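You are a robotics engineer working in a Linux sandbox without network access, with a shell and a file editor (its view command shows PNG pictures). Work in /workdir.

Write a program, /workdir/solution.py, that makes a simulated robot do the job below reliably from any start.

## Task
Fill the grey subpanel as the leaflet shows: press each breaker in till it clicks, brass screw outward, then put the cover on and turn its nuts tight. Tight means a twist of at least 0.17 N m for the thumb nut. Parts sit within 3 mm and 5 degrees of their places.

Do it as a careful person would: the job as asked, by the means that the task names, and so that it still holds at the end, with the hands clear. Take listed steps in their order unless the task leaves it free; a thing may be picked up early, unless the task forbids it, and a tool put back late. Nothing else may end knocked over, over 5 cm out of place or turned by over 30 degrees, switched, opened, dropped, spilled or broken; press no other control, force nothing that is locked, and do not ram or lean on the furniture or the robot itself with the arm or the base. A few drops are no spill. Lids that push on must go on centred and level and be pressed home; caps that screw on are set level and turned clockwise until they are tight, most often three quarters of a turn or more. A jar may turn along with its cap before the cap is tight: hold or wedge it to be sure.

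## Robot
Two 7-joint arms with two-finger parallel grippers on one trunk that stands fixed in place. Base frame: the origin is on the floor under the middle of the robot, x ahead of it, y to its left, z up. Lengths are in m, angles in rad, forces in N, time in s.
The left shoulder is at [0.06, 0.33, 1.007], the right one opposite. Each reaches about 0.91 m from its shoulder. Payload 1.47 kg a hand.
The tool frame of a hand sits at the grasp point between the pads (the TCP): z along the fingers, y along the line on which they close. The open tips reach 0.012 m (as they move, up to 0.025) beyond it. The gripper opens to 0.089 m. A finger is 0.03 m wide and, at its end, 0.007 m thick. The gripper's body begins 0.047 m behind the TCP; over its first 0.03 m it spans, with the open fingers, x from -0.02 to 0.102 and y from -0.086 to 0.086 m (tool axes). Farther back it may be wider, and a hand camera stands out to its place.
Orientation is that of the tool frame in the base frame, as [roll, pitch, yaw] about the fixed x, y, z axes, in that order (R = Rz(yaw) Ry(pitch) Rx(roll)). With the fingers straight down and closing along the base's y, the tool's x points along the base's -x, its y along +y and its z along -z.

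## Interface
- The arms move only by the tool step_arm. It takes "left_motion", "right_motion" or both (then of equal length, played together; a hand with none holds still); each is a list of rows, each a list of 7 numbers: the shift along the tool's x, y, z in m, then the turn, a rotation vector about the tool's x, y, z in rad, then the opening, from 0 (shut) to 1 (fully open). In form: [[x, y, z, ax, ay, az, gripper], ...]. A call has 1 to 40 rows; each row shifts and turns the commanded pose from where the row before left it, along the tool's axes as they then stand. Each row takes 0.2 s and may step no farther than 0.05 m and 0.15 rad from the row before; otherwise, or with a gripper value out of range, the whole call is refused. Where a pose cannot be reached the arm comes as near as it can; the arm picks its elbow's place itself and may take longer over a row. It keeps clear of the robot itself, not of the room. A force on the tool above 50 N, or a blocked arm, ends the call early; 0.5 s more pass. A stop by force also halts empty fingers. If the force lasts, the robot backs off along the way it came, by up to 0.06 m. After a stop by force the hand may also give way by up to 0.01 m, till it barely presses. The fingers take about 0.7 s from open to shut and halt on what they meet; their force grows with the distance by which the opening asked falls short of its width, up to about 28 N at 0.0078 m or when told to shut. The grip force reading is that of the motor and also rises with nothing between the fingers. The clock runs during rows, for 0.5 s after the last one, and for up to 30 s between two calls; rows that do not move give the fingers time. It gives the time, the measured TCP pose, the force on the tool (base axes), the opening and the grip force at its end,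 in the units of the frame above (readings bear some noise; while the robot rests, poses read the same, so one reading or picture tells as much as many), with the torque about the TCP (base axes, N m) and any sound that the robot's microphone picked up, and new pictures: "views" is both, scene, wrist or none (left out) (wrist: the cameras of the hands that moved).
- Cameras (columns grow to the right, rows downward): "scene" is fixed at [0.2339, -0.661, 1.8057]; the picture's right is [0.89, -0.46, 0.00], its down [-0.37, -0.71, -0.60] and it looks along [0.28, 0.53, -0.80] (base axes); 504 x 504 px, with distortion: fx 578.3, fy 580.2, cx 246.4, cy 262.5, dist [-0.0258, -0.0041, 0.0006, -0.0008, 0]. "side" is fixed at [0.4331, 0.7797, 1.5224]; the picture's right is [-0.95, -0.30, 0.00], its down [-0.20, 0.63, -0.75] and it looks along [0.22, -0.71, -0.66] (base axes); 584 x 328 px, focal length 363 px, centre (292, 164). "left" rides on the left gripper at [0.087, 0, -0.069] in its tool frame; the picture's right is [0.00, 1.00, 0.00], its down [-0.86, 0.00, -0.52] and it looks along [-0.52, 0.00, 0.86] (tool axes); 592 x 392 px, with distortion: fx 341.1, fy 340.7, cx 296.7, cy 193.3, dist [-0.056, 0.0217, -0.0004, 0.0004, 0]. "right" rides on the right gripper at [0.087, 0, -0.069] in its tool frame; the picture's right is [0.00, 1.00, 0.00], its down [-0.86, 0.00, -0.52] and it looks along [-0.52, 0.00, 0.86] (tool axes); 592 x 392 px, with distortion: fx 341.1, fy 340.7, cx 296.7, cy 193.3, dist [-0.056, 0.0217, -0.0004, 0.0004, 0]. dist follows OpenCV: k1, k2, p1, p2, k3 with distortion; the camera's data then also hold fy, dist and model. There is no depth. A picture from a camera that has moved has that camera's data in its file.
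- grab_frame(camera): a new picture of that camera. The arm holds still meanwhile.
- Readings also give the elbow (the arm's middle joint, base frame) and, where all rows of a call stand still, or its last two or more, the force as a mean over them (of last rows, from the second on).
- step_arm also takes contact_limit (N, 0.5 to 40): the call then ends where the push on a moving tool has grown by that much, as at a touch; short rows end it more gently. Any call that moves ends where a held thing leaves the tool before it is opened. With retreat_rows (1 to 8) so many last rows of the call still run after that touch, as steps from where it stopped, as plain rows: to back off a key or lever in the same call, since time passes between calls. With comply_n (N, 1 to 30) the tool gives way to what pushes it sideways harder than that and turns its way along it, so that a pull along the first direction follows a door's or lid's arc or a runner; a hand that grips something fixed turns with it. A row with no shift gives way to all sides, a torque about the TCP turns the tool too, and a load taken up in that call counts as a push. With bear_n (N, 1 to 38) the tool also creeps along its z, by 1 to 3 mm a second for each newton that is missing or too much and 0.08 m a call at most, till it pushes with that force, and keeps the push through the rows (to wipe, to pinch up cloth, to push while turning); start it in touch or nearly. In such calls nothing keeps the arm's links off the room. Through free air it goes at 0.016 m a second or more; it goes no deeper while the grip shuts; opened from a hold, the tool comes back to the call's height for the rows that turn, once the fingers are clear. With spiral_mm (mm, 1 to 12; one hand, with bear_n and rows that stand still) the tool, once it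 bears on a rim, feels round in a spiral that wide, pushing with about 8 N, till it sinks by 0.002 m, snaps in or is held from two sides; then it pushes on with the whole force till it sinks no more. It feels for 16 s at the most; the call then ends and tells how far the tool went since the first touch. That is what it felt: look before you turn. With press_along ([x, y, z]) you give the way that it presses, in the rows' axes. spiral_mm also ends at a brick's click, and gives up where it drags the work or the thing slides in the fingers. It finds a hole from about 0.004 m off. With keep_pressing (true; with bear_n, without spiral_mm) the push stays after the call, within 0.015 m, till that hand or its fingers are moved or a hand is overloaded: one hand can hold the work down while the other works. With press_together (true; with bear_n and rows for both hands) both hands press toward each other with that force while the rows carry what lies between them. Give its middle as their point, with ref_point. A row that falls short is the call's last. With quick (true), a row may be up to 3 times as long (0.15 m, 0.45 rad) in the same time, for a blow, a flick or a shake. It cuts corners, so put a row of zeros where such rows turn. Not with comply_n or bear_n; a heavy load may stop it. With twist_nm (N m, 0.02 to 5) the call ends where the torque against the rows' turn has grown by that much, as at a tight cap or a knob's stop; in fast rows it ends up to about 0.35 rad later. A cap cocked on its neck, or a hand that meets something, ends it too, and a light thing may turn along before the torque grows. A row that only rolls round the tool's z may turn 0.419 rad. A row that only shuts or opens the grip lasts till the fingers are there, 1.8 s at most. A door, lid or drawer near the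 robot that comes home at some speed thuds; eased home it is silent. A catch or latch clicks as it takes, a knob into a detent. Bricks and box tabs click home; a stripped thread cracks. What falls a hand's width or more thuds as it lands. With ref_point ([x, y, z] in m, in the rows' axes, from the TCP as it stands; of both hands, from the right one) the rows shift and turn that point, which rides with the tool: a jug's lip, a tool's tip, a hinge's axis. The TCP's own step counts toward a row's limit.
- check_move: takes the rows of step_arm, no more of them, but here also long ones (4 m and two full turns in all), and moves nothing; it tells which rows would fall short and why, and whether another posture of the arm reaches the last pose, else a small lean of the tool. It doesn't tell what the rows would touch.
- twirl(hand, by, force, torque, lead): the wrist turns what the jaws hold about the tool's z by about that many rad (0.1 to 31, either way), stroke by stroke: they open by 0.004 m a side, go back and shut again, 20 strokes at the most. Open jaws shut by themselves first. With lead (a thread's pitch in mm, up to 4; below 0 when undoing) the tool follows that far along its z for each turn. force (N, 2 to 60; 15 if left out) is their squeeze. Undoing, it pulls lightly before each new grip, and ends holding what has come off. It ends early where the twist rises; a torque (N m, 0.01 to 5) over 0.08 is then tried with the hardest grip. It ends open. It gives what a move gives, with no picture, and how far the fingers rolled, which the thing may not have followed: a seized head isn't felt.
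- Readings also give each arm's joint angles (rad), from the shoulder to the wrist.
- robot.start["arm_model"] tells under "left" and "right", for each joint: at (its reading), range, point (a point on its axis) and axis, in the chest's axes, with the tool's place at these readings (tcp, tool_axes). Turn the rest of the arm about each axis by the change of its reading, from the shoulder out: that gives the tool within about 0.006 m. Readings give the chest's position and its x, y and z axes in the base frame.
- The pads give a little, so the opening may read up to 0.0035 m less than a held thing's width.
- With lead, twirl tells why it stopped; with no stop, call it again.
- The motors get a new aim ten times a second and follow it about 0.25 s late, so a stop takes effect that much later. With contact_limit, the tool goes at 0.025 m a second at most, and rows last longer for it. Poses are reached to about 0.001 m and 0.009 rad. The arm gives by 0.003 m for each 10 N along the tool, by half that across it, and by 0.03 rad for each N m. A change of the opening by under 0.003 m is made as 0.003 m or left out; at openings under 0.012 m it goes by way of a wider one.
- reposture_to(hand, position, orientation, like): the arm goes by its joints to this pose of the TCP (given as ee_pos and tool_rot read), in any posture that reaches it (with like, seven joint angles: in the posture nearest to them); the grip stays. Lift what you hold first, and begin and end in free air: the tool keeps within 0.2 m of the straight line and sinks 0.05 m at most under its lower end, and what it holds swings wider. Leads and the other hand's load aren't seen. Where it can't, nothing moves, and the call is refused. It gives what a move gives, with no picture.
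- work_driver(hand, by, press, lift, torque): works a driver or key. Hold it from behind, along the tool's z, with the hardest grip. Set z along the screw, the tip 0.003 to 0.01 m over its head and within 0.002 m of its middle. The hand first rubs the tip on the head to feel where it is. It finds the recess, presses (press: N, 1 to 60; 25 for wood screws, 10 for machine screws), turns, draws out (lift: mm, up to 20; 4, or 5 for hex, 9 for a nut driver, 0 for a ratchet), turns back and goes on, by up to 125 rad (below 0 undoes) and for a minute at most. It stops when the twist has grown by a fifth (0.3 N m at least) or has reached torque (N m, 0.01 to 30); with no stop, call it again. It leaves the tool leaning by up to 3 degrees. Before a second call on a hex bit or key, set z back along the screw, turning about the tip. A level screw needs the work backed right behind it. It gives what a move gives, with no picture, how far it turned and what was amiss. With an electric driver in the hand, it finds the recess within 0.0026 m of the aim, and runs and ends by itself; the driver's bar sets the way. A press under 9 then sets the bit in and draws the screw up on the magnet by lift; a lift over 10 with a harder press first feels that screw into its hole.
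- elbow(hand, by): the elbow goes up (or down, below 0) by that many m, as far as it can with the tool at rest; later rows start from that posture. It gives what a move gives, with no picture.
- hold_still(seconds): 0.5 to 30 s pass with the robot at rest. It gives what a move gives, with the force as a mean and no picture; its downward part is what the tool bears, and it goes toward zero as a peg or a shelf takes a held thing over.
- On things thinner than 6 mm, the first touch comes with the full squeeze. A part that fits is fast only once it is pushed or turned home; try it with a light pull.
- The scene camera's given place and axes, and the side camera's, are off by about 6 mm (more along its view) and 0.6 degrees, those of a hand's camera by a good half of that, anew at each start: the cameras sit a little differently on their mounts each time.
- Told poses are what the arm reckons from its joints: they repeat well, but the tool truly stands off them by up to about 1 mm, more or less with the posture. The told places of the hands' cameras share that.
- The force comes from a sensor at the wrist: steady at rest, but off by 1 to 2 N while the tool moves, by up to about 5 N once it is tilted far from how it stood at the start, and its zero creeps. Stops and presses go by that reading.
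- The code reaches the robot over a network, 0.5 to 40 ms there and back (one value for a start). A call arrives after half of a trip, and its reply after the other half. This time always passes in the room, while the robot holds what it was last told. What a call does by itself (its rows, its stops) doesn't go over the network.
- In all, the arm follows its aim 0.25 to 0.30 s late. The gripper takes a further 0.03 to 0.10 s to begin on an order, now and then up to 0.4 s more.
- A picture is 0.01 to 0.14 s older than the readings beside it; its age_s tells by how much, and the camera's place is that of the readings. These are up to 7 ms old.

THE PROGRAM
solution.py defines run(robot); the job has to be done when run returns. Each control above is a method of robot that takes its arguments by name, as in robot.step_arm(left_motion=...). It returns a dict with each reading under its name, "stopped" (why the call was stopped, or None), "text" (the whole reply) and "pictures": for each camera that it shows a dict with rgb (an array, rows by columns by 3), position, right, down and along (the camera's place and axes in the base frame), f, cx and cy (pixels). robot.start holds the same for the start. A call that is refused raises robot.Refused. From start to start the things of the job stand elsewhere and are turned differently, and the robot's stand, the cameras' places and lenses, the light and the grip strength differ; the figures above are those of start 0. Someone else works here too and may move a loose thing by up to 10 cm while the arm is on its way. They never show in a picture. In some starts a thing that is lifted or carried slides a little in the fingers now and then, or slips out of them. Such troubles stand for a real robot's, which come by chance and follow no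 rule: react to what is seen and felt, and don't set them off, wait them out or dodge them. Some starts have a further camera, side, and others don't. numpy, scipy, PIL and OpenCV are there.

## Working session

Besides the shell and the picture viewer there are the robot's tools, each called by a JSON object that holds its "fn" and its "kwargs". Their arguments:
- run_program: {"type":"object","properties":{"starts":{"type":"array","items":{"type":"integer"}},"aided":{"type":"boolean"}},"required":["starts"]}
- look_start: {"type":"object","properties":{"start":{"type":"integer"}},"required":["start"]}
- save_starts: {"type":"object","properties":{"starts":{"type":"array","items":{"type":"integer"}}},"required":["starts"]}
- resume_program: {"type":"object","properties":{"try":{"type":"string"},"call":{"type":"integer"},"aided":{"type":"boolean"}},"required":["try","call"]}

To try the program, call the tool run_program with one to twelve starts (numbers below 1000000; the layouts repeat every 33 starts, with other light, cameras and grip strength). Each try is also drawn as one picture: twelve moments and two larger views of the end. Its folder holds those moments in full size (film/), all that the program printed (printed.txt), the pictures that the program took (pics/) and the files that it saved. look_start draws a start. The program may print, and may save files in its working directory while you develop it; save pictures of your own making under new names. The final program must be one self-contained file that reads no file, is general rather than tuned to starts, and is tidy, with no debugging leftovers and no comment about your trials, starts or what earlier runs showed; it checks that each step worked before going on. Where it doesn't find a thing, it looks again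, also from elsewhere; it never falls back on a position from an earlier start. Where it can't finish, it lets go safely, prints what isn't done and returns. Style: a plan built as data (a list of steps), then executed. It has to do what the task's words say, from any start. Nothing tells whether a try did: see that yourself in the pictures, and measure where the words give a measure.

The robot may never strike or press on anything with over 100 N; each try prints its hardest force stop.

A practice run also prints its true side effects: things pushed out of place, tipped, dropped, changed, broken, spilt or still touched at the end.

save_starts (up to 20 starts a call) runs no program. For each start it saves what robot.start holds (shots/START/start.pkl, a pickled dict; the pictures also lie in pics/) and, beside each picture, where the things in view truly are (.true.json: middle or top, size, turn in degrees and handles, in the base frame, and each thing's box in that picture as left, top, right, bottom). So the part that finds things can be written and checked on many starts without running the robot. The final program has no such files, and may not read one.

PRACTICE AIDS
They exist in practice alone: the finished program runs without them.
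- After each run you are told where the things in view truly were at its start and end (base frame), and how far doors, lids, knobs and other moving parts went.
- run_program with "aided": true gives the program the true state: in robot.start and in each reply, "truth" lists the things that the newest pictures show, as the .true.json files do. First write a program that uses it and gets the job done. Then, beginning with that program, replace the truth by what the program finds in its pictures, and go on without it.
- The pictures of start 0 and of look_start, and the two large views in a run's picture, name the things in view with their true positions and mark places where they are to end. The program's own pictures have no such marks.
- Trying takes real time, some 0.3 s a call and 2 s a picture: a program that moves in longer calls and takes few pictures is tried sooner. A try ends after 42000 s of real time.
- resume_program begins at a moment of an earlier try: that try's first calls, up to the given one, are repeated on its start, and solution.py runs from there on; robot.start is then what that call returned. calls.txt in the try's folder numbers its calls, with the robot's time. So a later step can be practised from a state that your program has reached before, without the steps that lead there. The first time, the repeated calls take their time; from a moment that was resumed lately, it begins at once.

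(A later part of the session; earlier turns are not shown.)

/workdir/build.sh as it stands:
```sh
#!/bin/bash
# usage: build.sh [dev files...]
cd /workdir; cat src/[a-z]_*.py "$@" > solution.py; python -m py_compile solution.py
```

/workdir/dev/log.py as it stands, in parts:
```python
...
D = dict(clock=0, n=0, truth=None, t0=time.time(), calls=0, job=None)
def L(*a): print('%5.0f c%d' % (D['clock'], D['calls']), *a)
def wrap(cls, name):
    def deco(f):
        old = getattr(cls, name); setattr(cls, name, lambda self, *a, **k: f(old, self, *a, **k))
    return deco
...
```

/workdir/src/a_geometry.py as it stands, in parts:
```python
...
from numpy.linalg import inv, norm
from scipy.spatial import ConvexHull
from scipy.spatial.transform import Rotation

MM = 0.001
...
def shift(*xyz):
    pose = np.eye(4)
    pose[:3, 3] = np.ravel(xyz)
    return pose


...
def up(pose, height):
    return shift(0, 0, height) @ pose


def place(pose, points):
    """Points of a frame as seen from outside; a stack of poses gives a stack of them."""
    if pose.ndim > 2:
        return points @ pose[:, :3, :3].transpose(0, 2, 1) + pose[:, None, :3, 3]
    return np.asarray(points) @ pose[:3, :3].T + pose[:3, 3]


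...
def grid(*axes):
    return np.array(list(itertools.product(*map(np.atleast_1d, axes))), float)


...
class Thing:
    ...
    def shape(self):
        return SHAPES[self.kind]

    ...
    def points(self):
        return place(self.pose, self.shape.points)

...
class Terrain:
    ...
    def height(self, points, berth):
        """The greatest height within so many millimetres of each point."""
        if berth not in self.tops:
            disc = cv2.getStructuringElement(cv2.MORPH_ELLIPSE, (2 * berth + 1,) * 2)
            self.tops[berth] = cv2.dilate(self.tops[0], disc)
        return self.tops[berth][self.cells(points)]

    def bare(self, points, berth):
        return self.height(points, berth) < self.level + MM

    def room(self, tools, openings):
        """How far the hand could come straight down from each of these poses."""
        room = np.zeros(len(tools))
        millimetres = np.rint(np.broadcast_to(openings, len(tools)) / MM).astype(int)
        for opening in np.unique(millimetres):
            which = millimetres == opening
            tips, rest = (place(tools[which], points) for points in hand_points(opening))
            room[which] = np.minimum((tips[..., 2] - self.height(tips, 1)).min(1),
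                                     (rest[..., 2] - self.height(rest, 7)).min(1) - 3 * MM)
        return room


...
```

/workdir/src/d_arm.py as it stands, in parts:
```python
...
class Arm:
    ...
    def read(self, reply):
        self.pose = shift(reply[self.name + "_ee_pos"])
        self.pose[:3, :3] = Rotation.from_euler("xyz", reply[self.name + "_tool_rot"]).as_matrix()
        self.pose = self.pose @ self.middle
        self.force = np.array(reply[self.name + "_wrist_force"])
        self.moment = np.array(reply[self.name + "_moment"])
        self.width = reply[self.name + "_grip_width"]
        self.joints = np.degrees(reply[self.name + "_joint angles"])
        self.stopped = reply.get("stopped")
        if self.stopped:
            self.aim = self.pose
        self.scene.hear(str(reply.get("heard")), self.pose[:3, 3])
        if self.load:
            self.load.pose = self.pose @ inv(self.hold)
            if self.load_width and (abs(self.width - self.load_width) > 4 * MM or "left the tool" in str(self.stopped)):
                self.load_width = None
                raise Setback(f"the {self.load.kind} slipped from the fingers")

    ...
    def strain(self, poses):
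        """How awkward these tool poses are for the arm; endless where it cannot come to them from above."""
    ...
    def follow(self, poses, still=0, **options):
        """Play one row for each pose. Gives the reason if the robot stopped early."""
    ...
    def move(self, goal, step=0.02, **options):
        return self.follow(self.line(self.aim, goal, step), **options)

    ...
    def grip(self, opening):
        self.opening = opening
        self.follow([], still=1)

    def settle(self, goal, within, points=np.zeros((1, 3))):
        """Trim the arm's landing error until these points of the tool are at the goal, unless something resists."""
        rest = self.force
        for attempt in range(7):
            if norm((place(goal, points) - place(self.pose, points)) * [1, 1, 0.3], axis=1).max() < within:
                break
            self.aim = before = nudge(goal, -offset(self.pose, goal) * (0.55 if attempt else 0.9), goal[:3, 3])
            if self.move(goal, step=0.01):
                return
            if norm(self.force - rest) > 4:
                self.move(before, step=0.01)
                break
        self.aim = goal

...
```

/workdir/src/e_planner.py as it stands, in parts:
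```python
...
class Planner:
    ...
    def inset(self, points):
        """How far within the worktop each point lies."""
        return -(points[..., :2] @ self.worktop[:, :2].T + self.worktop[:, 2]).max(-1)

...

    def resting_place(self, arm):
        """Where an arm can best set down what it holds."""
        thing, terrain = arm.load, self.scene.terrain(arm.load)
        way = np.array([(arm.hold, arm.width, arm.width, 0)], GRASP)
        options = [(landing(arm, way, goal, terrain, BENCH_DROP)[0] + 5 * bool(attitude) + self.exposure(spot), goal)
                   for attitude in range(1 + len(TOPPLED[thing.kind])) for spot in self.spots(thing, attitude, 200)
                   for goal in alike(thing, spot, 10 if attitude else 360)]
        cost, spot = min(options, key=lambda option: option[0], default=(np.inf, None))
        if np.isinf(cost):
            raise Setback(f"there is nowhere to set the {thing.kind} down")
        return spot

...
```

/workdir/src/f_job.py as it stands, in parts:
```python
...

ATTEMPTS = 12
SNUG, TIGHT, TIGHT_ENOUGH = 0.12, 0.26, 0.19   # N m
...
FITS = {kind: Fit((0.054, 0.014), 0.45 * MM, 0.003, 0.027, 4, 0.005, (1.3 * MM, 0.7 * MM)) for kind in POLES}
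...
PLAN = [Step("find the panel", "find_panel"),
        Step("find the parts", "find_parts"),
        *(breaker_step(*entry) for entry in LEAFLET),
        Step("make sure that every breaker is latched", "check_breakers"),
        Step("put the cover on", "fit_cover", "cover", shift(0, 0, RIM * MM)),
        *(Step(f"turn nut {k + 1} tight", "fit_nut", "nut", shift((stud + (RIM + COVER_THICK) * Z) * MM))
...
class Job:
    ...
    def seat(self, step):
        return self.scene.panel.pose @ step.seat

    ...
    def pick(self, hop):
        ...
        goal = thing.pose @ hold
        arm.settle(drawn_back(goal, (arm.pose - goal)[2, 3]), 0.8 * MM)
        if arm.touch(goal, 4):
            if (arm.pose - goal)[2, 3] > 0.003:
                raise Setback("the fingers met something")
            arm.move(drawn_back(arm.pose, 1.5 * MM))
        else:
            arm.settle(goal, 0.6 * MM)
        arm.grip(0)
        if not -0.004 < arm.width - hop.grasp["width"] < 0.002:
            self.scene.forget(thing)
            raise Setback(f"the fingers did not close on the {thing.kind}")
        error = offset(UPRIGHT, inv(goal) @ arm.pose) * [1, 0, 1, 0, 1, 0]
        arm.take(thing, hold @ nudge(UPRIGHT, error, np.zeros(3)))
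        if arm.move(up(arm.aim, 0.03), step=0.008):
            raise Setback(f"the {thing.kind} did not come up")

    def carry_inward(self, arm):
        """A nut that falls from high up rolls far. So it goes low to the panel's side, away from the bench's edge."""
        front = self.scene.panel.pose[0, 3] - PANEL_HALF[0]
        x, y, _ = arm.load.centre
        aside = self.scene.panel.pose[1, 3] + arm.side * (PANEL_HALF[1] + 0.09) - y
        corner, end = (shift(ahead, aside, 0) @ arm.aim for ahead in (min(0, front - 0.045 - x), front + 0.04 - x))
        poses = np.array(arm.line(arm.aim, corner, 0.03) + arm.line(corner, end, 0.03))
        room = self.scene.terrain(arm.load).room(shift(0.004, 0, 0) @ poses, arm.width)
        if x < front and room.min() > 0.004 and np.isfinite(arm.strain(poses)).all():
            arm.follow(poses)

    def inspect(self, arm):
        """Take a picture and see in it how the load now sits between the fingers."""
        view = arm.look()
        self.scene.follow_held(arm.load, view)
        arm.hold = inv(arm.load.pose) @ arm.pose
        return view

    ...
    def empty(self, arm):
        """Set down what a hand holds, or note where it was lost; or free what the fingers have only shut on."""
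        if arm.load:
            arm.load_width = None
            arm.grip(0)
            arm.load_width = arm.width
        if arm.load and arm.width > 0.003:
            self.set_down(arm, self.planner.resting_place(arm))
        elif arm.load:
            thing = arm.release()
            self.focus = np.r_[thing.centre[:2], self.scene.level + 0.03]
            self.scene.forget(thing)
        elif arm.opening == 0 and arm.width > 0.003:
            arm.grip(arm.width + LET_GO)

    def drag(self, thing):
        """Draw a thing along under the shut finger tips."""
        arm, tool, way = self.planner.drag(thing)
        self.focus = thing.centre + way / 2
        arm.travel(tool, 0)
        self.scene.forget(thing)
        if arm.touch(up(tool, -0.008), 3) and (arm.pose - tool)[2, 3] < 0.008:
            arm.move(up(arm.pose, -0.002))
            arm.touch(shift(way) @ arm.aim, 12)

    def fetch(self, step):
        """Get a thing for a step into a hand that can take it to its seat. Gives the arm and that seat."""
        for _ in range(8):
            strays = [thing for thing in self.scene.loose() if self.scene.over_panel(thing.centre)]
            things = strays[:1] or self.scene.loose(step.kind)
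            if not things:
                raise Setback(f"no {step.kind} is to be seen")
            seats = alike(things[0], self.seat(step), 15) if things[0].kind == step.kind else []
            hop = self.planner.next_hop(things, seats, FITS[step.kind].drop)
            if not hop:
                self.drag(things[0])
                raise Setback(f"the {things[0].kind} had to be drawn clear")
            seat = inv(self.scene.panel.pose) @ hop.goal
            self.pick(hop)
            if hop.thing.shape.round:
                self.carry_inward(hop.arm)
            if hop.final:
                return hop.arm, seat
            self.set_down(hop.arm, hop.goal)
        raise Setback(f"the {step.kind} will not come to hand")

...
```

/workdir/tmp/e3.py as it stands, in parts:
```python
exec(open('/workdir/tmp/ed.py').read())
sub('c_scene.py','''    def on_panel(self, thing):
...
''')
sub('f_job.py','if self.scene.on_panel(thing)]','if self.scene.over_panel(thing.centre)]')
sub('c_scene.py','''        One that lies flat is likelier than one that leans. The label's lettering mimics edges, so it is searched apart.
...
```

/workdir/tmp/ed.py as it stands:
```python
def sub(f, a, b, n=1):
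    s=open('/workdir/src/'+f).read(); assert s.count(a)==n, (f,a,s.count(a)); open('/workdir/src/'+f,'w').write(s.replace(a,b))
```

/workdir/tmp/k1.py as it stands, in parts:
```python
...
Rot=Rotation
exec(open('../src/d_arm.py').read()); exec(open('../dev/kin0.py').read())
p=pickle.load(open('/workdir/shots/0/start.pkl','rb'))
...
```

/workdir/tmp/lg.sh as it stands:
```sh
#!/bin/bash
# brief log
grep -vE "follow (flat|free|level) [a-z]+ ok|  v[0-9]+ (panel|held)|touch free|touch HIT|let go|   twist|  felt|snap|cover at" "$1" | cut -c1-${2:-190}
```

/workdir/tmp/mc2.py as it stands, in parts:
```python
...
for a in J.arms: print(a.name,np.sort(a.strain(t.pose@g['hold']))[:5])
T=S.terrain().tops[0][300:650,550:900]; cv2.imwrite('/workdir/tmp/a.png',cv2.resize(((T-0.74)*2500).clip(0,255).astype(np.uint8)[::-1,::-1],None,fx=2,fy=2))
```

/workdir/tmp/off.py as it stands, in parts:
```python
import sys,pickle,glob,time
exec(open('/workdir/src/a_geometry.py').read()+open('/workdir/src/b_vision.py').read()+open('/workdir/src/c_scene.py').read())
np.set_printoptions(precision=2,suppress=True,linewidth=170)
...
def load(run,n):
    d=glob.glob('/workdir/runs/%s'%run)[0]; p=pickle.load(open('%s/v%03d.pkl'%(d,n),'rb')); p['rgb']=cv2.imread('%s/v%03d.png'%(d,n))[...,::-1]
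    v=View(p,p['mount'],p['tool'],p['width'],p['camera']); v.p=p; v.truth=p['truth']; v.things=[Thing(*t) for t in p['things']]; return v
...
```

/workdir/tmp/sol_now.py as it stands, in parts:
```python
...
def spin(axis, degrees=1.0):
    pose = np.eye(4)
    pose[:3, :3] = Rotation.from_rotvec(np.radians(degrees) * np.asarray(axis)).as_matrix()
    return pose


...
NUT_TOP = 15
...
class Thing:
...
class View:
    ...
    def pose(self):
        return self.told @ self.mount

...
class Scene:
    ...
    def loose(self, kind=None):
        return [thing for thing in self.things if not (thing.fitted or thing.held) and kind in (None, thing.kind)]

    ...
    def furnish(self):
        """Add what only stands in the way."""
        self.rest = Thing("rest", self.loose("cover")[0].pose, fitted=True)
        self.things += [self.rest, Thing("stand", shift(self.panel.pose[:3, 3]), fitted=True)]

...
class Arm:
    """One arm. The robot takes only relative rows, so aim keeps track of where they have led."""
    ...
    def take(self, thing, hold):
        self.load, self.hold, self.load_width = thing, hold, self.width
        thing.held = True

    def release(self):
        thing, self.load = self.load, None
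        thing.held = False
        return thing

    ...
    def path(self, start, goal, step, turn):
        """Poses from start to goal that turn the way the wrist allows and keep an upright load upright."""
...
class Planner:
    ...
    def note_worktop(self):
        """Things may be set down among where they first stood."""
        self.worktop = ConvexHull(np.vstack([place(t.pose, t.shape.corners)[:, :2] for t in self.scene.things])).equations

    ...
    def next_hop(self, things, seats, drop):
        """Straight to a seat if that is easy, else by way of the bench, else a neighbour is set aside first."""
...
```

```bash
cd /workdir; cp -r src tmp/src_028; cat > tmp/e1.py <<'EOF'
exec(open('/workdir/tmp/ed.py').read())
sub('a_geometry.py', "from scipy.spatial import ConvexHull\n", "from scipy.sparse.csgraph import dijkstra\nfrom scipy.spatial import ConvexHull, KDTree\n")
sub('a_geometry.py', '''    def room(self, tools, openings):
        """How far the hand could come straight down from each of these poses."""''', '''    def room(self, tools, openings, berth=0):
        """How far the hand could come straight down from each of these poses."""''')
sub('a_geometry.py', "self.height(tips, 1))", "self.height(tips, berth + 1))")
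sub('a_geometry.py', "self.height(rest, 7))", "self.height(rest, berth + 7))")

sub('d_arm.py', '''            if self.load_width and (abs(self.width - self.load_width) > 4 * MM or "left the tool" in str(self.stopped)):
''', '''            gone = reply[self.name + "_grasp_force"] < 4 or "left the tool" in str(self.stopped)
            if self.load_width and (gone or abs(self.width - self.load_width) > 4 * MM):
''')
sub('d_arm.py', '''    def settle(self, goal,''', '''    def clasp(self):
        """Shut on a thing, then ease off to just under its width: fingers that snap shut fling what slips."""
        self.grip(0)
        if self.width > 0.015:
            self.grip(self.width - 2 * MM)

    def settle(self, goal,''')

sub('e_planner.py', '''    def resting_place(self, arm):''', '''    def low_road(self, arm, goal):
        """Poses that carry a load low over the bare bench, for as long as a fall would do less harm there.

        What falls from high up tumbles far, so the load should rise only when it is well away from the edges.
        """
        thing, terrain = arm.load, self.scene.terrain(arm.load)
        steps = grid(*[np.arange(-30, 31) * 0.01] * 2, 0)
        steps = np.vstack([np.zeros(3), steps[terrain.bare(thing.points[::5] + steps[:, None], 12).all(1)]])
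        poses = np.array([shift(step) @ arm.aim for step in steps])
        free = (terrain.room(poses, arm.width, 11) > 0.005) & (arm.strain(poses) < arm.strain(arm.aim) + 3)
        free[0] = True
        poses, spots = poses[free], thing.centre + steps[free]
        low = 0.01 + 0.1 * np.exp(-self.inset(spots) / 0.03) + 0.03 * ~terrain.bare(spots, 45)
        links = KDTree(spots).sparse_distance_matrix(KDTree(spots), 0.015).tocsr()
        costs, before = dijkstra(links.multiply(low), indices=0, return_predecessors=True)
        end = place(goal, thing.shape.centre)
        high = 0.02 + np.exp(-self.inset(np.linspace(spots, end, 20)) / 0.06)
        road = [np.argmin(costs + 0.07 * high[0] + norm((end - spots)[:, :2], axis=1) * high.mean(0))]
        while road[-1]:
            road.append(before[road[-1]])
        return list(poses[road[:-1:2][::-1]])

    def resting_place(self, arm):''')

sub('f_job.py', '''        arm.grip(0)
        if not -0.004 < arm.width''', '''        arm.clasp()
        if not -0.004 < arm.width''')
s=open('/workdir/src/f_job.py').read()
a=s.index('    def carry_inward'); b=s.index('    def inspect')
open('/workdir/src/f_job.py','w').write(s[:a]+s[b:])
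sub('f_job.py', '''            if hop.thing.shape.round:
                self.carry_inward(hop.arm)
''', '''            hop.arm.follow(self.planner.low_road(hop.arm, hop.goal))
''')
sub('f_job.py', '''            arm.load_width = None
            arm.grip(0)
''', '''            arm.load_width = None
            arm.clasp()
''')
sub('f_job.py', "elif arm.opening == 0 and arm.width > 0.003:", "elif arm.width > arm.opening + 0.003 or arm.squeeze > 4 and arm.width > 0.003:")
sub('f_job.py', "ATTEMPTS = 12", "ATTEMPTS = 20")
sub('f_job.py', "arm.move(up(arm.pose, -0.002))", "arm.move(up(arm.pose, -0.0035))")
EOF
python tmp/e1.py; cat tmp/p1.py; grep -n "grasp_force" -r runs/028_start21/log.txt | head -3; grep "twist " runs/028_start21/log.txt | head -8
```

```text
import sys,pickle,time
sys.path.insert(0,'/workdir'); from solution import *
np.set_printoptions(precision=2,suppress=True,linewidth=170)
class R:
    start=pickle.load(open('/workdir/shots/0/start.pkl','rb')); Refused=RuntimeError
    def check_move(s,**k): return {}
Arm.get_ready=lambda a:None
for s in map(int,sys.argv[1:]):
    J=Job(R()); S=J.scene; S.things=[Thing(*t) for t in pickle.load(open(f'/workdir/tmp/things{s}.pkl','rb'))]; S.panel=S.things[0]; S.panel.fitted=True; J.planner.note_worktop(); S.furnish(); out=[]
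    for st in PLAN[2:]:
        for i in range(5):
            t0=time.time(); turns=range(0,360,15) if st.kind=="nut" else [0]
            h=J.planner.next_hop(S.loose(st.kind),[J.seat(st)@spin(Z,a) for a in turns],FITS[st.kind].drop); T=h.thing.pose@h.grasp['hold']; G=h.goal@h.grasp['hold']
            out.append('%s %s %s c%.1f w%.0f/%.0f lean%.0f wind%.0f>%.0f slack%.0f>%.0f %.0fs'%(h.thing.kind,h.arm.name[0],'F' if h.final else 'stage%s'%h.goal[:2,3],h.cost,h.grasp['width']*1e3,h.grasp['opening']*1e3,180-tilt(T),h.arm.winding(T)[1],h.arm.winding(G)[1],h.arm.slack(T)*1e3,h.arm.slack(G)*1e3,time.time()-t0))
            h.thing.pose=h.goal
            if h.final: h.thing.fitted=True; break
        if st.kind in POLES:
            a,hold=J.planner.pressing(h.thing,J.handy(h.thing.centre)); G=h.goal@hold; out[-1]+=' press %s x%.0f lean%.0f wind%.0f'%(a.name[0],place(hold,[-.015,0,.025])[0]*1e3,180-tilt(G),a.winding(G)[1])
        if st.kind=='nut':
            a,hold,sw=J.planner.strokes(h.thing,J.seat(st)); out[-1]+=' strokes %s lean%.0f %.0f..%.0f'%(a.name[0],180-tilt(hold),sw[0],sw[-1])
    print(s,len(out),'hops'); print('\n'.join(out if len(sys.argv)==2 else [o for o in out if 'stage' in o]))
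 1399 c791    twist -0.021 F [-0.2 -0.2  0.3] g 0.1 turn 106
 1410 c796    twist -0.020 F [-0.1 -0.1  0.2] g 0.0 turn 106
 1421 c800    twist -0.020 F [-0.2  0.1  0.2] g 0.0 turn 106
 1433 c806    twist -0.021 F [-0.3 -0.1  0.2] g 0.2 turn 106
 1447 c814    twist -0.011 F [-0.2  0.   0. ] g 0.1 turn 106
 1458 c818    twist -0.020 F [-0.2  0.1  0.1] g 0.1 turn 106
 1469 c823    twist -0.021 F [-0.2 -0.1  0.1] g 0.0 turn 106
 1480 c828    twist -0.041 F [-0.2 -0.1  0. ] g 0.1 turn 106
```

```bash
cd /workdir; cat > tmp/e2.py <<'EOF'
exec(open('/workdir/tmp/ed.py').read())
sub('f_job.py', "elif arm.width > arm.opening + 0.003 or arm.squeeze > 4 and arm.width > 0.003:", "elif arm.width > max(arm.opening + MM, 0.003):")
EOF
python tmp/e2.py; ./build.sh
cat > tmp/p2.py <<'EOF'
import sys,pickle,time
sys.path.insert(0,'/workdir'); from solution import *
np.set_printoptions(precision=2,suppress=True,linewidth=170)
class R:
    start=pickle.load(open('/workdir/shots/0/start.pkl','rb')); Refused=RuntimeError
    def check_move(s,**k): return {}
Arm.get_ready=lambda a:None
ims=[]
for s in map(int,sys.argv[1:]):
    J=Job(R()); S=J.scene; S.things=[Thing(*t) for t in pickle.load(open(f'/workdir/tmp/things{s}.pkl','rb'))]; S.panel=S.things[0]; S.panel.fitted=True; J.planner.note_worktop(); S.furnish(); out=[]
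    T=S.terrain().tops[0]; im=cv2.applyColorMap(np.uint8(((T-S.level)/0.08).clip(0,1)*255),cv2.COLORMAP_BONE)
    px=lambda p:(int((p[1]+.75)*1000),int((p[0]-.25)*1000))
    cv2.rectangle(im,px((.495,-.5)),px((1,.5)),(0,255,255),1)
    for n,st in enumerate(PLAN[2:]):
        if not st.kind: continue
        for i in range(5):
            turns=range(0,360,15) if st.kind=="nut" else [0]
            h=J.planner.next_hop(S.loose(st.kind),[J.seat(st)@spin(Z,a) for a in turns],FITS[st.kind].drop)
            a=h.arm; a.aim=a.pose=up(h.thing.pose@h.grasp['hold'],0.03); a.width=h.grasp['width']; h.thing.pose=up(h.thing.pose,0.03); a.take(h.thing,h.grasp['hold'])
            t0=time.time(); road=J.planner.low_road(a,h.goal); t=time.time()-t0
            pts=[h.thing.centre]+[place(p@inv(a.hold),h.thing.shape.centre) for p in road]
            col=tuple(int(c) for c in np.random.default_rng(n).integers(80,255,3))
            cv2.polylines(im,[np.array([px(p) for p in pts])],False,col,2); cv2.circle(im,px(pts[-1]),5,col,-1); cv2.putText(im,str(n),px(pts[0]),0,0.5,(0,0,255),1)
            out.append('%s:%d(%.1fs)'%(h.thing.kind[0],len(road),t))
            a.release(); h.thing.pose=h.goal
            if h.final: h.thing.fitted=True; break
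    print(s,*out); ims.append(im[220:720,220:1280][::-1,::-1])
cv2.imwrite('/workdir/tmp/a.png',np.vstack(ims))
EOF
time python tmp/p2.py 200 203 205
```

```text
200 m:2(0.6s) d:2(0.6s) d:2(0.7s) d:1(0.6s) r:3(0.6s) r:1(0.6s) r:6(0.6s) r:1(0.6s) r:14(0.7s) r:5(0.6s) b:3(0.6s) b:1(0.6s) b:6(0.7s) b:23(0.8s) b:7(0.7s) w:5(0.8s) w:10(0.8s) c:0(0.6s) n:15(0.7s) n:7(0.7s) n:18(0.7s) n:18(0.6s)
203 m:2(0.7s) d:2(0.6s) d:0(0.6s) d:8(0.6s) d:2(0.6s) r:4(0.7s) r:2(0.7s) r:1(0.7s) r:1(0.6s) r:6(0.7s) r:12(0.7s) b:1(0.6s) b:1(0.7s) b:6(0.8s) b:7(0.6s) b:23(0.8s) w:2(0.8s) w:9(0.9s) c:0(0.6s) n:16(0.7s) n:15(0.7s) n:12(0.6s) n:11(0.6s)
205 m:1(0.6s) d:5(0.7s) d:1(0.6s) d:2(0.7s) d:1(0.6s) r:2(0.6s) r:4(0.7s) r:3(0.7s) r:6(0.7s) r:3(0.6s) r:4(0.6s) b:3(0.7s) b:2(0.6s) b:3(0.6s) b:6(0.7s) b:4(0.7s) w:4(0.7s) w:5(0.6s) w:11(0.7s) c:0(0.5s) n:9(0.7s) n:10(0.7s) n:12(0.6s) n:15(0.6s)
real	3m31.670s
user	3m22.136s
sys	0m9.580s
```

View /workdir/tmp/a.png

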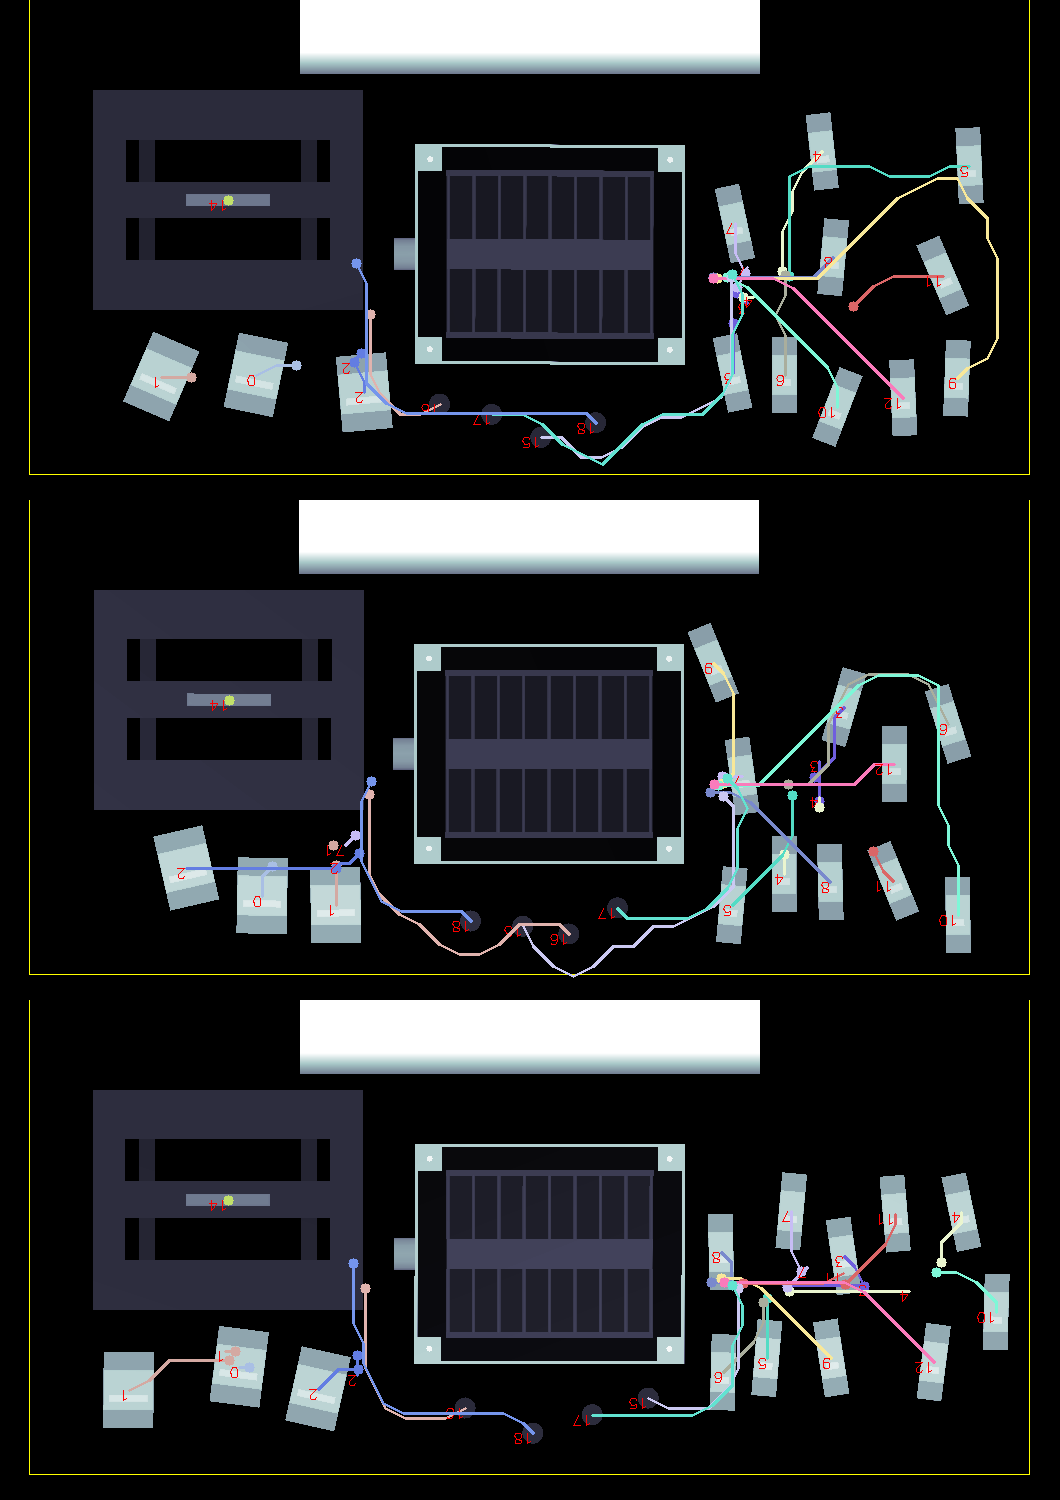

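```bash
cd /workdir; cat > tmp/e3.py <<'EOF'
exec(open('/workdir/tmp/ed.py').read())
sub('e_planner.py', '''        steps = np.vstack([np.zeros(3), steps[terrain.bare(thing.points[::5] + steps[:, None], 12).all(1)]])
''', '''        steps = steps[self.inset(thing.centre + steps) > min(0.03, self.inset(thing.centre) - 0.005)]
        below = terrain.height(thing.points[::5] + steps[:, None], 12).max(1)
        steps = np.vstack([np.zeros(3), steps[below < self.scene.level + 0.02]])
''')
sub('e_planner.py', "Poses that carry a load low over the bare bench,", "Poses that carry a load low over the bench,")
EOF
python tmp/e3.py; ./build.sh; sed -n '/def low_road/,/def resting_place/p' src/e_planner.py; time python tmp/p2.py 200 203 205
```

```text
    def low_road(self, arm, goal):
        """Poses that carry a load low over the bench, for as long as a fall would do less harm there.

        What falls from high up tumbles far, so the load should rise only when it is well away from the edges.
        """
        thing, terrain = arm.load, self.scene.terrain(arm.load)
        steps = grid(*[np.arange(-30, 31) * 0.01] * 2, 0)
        steps = steps[self.inset(thing.centre + steps) > min(0.03, self.inset(thing.centre) - 0.005)]
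        below = terrain.height(thing.points[::5] + steps[:, None], 12).max(1)
        steps = np.vstack([np.zeros(3), steps[below < self.scene.level + 0.02]])
        poses = np.array([shift(step) @ arm.aim for step in steps])
        free = (terrain.room(poses, arm.width, 11) > 0.005) & (arm.strain(poses) < arm.strain(arm.aim) + 3)
        free[0] = True
        poses, spots = poses[free], thing.centre + steps[free]
        low = 0.01 + 0.1 * np.exp(-self.inset(spots) / 0.03) + 0.03 * ~terrain.bare(spots, 45)
        links = KDTree(spots).sparse_distance_matrix(KDTree(spots), 0.015).tocsr()
        costs, before = dijkstra(links.multiply(low), indices=0, return_predecessors=True)
        end = place(goal, thing.shape.centre)
        high = 0.02 + np.exp(-self.inset(np.linspace(spots, end, 20)) / 0.06)
        road = [np.argmin(costs + 0.07 * high[0] + norm((end - spots)[:, :2], axis=1) * high.mean(0))]
        while road[-1]:
            road.append(before[road[-1]])
        return list(poses[road[:-1:2][::-1]])

    def resting_place(self, arm):
200 m:6(0.5s) d:3(0.5s) d:2(0.6s) d:2(0.5s) r:3(0.5s) r:1(0.5s) r:6(0.6s) r:1(0.5s) r:14(0.6s) r:5(0.5s) b:3(0.6s) b:1(0.6s) b:6(0.6s) b:1(0.6s) b:7(0.6s) w:5(0.6s) w:10(0.6s) c:3(0.6s) n:15(0.6s) n:7(0.6s) n:18(0.6s) n:18(0.6s)
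203 m:8(0.5s) d:4(0.6s) d:4(0.5s) d:8(0.5s) d:4(0.5s) r:4(0.5s) r:2(0.5s) r:1(0.5s) r:1(0.5s) r:6(0.5s) r:3(0.5s) b:1(0.5s) b:4(0.6s) b:6(0.6s) b:7(0.6s) b:5(0.5s) w:2(0.5s) w:9(0.6s) c:4(0.5s) n:16(0.6s) n:15(0.6s) n:12(0.6s) n:11(0.5s)
205 m:8(0.5s) d:6(0.5s) d:6(0.5s) d:2(0.5s) d:3(0.5s) r:2(0.5s) r:4(0.5s) r:3(0.6s) r:6(0.6s) r:3(0.6s) r:4(0.6s) b:3(0.5s) b:2(0.6s) b:3(0.6s) b:6(0.5s) b:4(0.6s) w:4(0.5s) w:5(0.6s) w:11(0.6s) c:4(0.5s) n:0(0.6s) n:10(0.6s) n:11(0.6s) n:15(0.6s)
real	3m29.280s
user	3m22.214s
sys	0m6.576s
```

```bash
cd /workdir; cat > tmp/e4.py <<'EOF'
exec(open('/workdir/tmp/ed.py').read())
sub('e_planner.py', "min(0.03, self.inset(thing.centre) - 0.005)]", "min(thing.shape.radius, self.inset(thing.centre) - 0.005)]")
sub('e_planner.py', '''        below = terrain.height(thing.points[::5] + steps[:, None], 12).max(1)
        steps = np.vstack([np.zeros(3), steps[below < self.scene.level + 0.02]])
''', '''        below = terrain.height(thing.points[::5] + steps[:, None], 12).max(1) - self.scene.level
        steps = np.vstack([np.zeros(3), steps[below < MM + thing.shape.round * NUT_TOP * MM]])
''')
EOF
python tmp/e4.py; ./build.sh; time python tmp/p2.py 200 203 205
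```

```text
200 m:2(0.5s) d:2(0.5s) d:2(0.5s) d:1(0.5s) r:3(0.5s) r:1(0.5s) r:6(0.5s) r:1(0.5s) r:14(0.5s) r:5(0.5s) b:3(0.5s) b:1(0.5s) b:6(0.5s) b:1(0.6s) b:7(0.5s) w:5(0.5s) w:10(0.5s) c:0(0.5s) n:15(0.6s) n:7(0.6s) n:18(0.6s) n:18(0.6s)
203 m:2(0.6s) d:2(0.5s) d:0(0.6s) d:8(0.6s) d:2(0.6s) r:4(0.5s) r:2(0.6s) r:1(0.6s) r:1(0.6s) r:6(0.5s) r:3(0.5s) b:1(0.5s) b:1(0.6s) b:6(0.6s) b:7(0.6s) b:5(0.6s) w:2(0.6s) w:9(0.6s) c:0(0.6s) n:16(0.6s) n:3(0.6s) n:12(0.6s) n:11(0.6s)
205 m:1(0.6s) d:5(0.5s) d:1(0.6s) d:2(0.6s) d:1(0.5s) r:2(0.6s) r:4(0.6s) r:3(0.6s) r:6(0.5s) r:3(0.6s) r:4(0.6s) b:3(0.6s) b:2(0.6s) b:3(0.5s) b:6(0.6s) b:4(0.6s) w:4(0.5s) w:5(0.6s) w:11(0.6s) c:0(0.6s) n:9(0.6s) n:10(0.7s) n:11(0.7s) n:15(0.6s)
real	3m40.892s
user	3m30.625s
sys	0m7.178s
```

View /workdir/tmp/a.png

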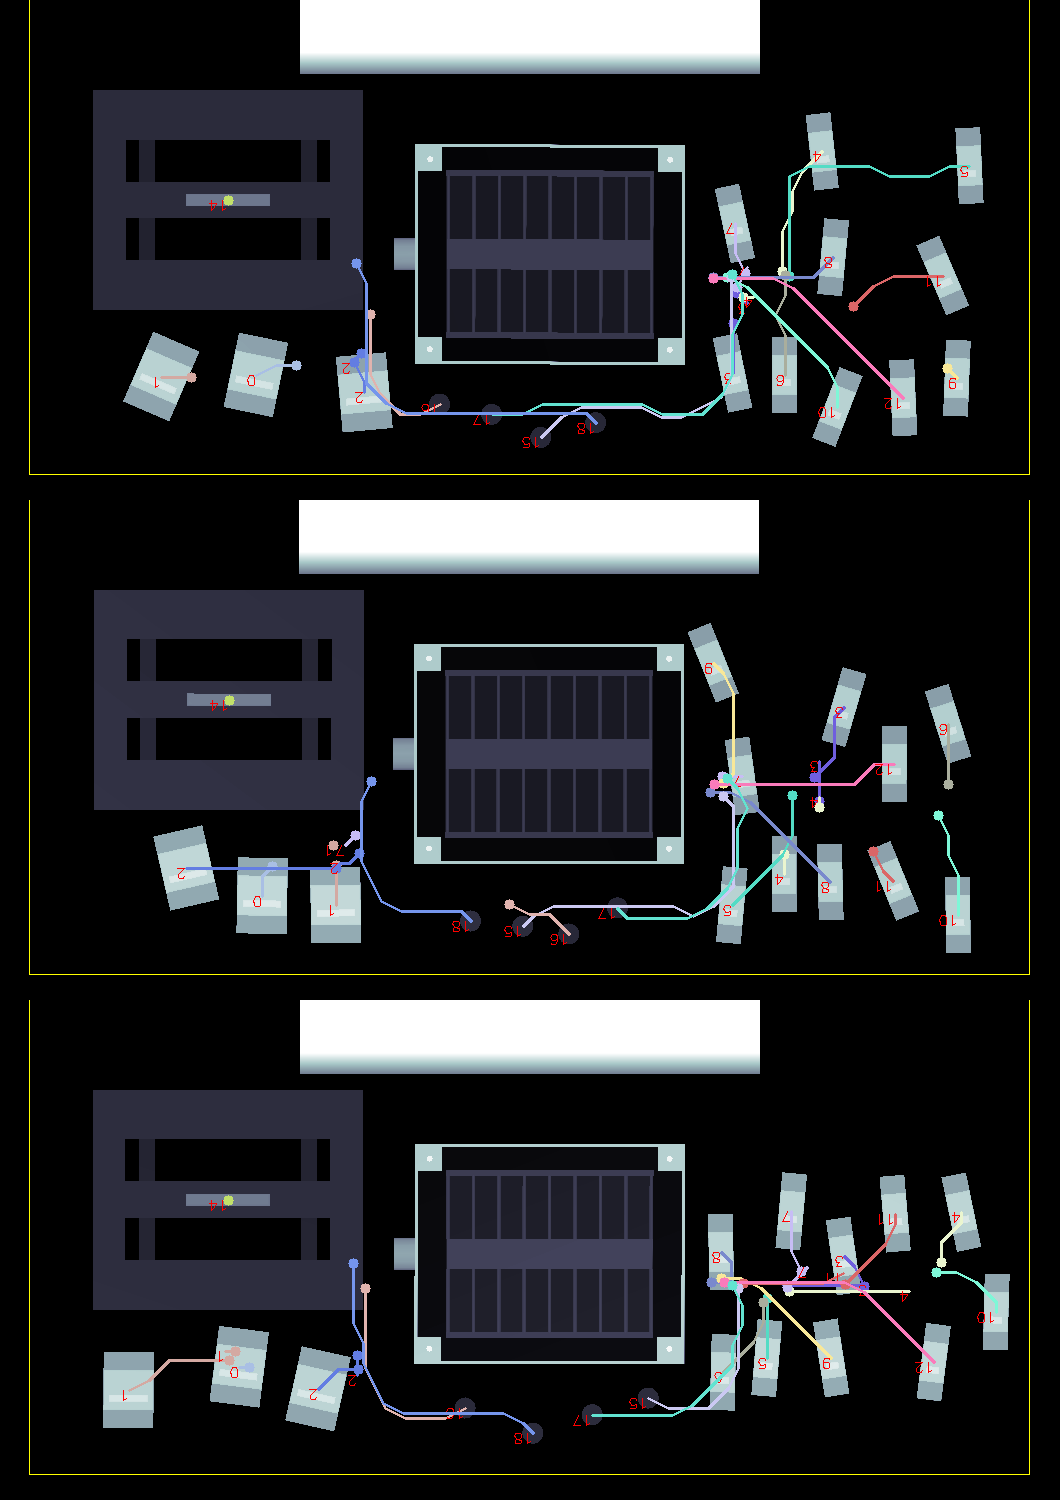

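```bash
cd /workdir; cat > tmp/e5.py <<'EOF'
exec(open('/workdir/tmp/ed.py').read())
sub('e_planner.py', "below < MM + thing.shape.round * NUT_TOP * MM]", "below < (0.019 if thing.shape.round else MM)]")
EOF
python tmp/e5.py; cat >> dev/log.py <<'EOF'
@wrap(Arm, 'clasp')
def _(old, a):
    old(a); L('  touch clasp w %.1f open %.1f g %.1f' % (a.width * 1e3, a.opening * 1e3, D['last'][a.name + '_grasp_force']))
@wrap(Planner, 'low_road')
def _(old, p, a, goal):
    r = old(p, a, goal); L('  touch road', len(r), place((r or [a.aim])[-1] @ inv(a.hold), a.load.shape.centre) * 1000); return r
@wrap(Arm, 'read')
def _(old, a, o):
    w = a.load and a.load_width
    try: old(a, o)
    except Setback:
        L('  LOST', a.load.kind, 'at', a.load.centre * 1000, 'w %.1f>%.1f g %.1f' % (w * 1e3, a.width * 1e3, o[a.name + '_grasp_force']), str(o.get('stopped'))[:60]); raise
    if w: D['gmin'] = min(D.get('gmin', 99), o[a.name + '_grasp_force'])
@wrap(Job, 'finish')
def _(old, j): old(j); L('least grip force while holding', D.get('gmin'))
EOF
sed -i 's/touch free|touch HIT/touch free|touch HIT|touch clasp|touch road/' tmp/lg.sh; ./build.sh dev/log.py
```

```text
(no output)
```

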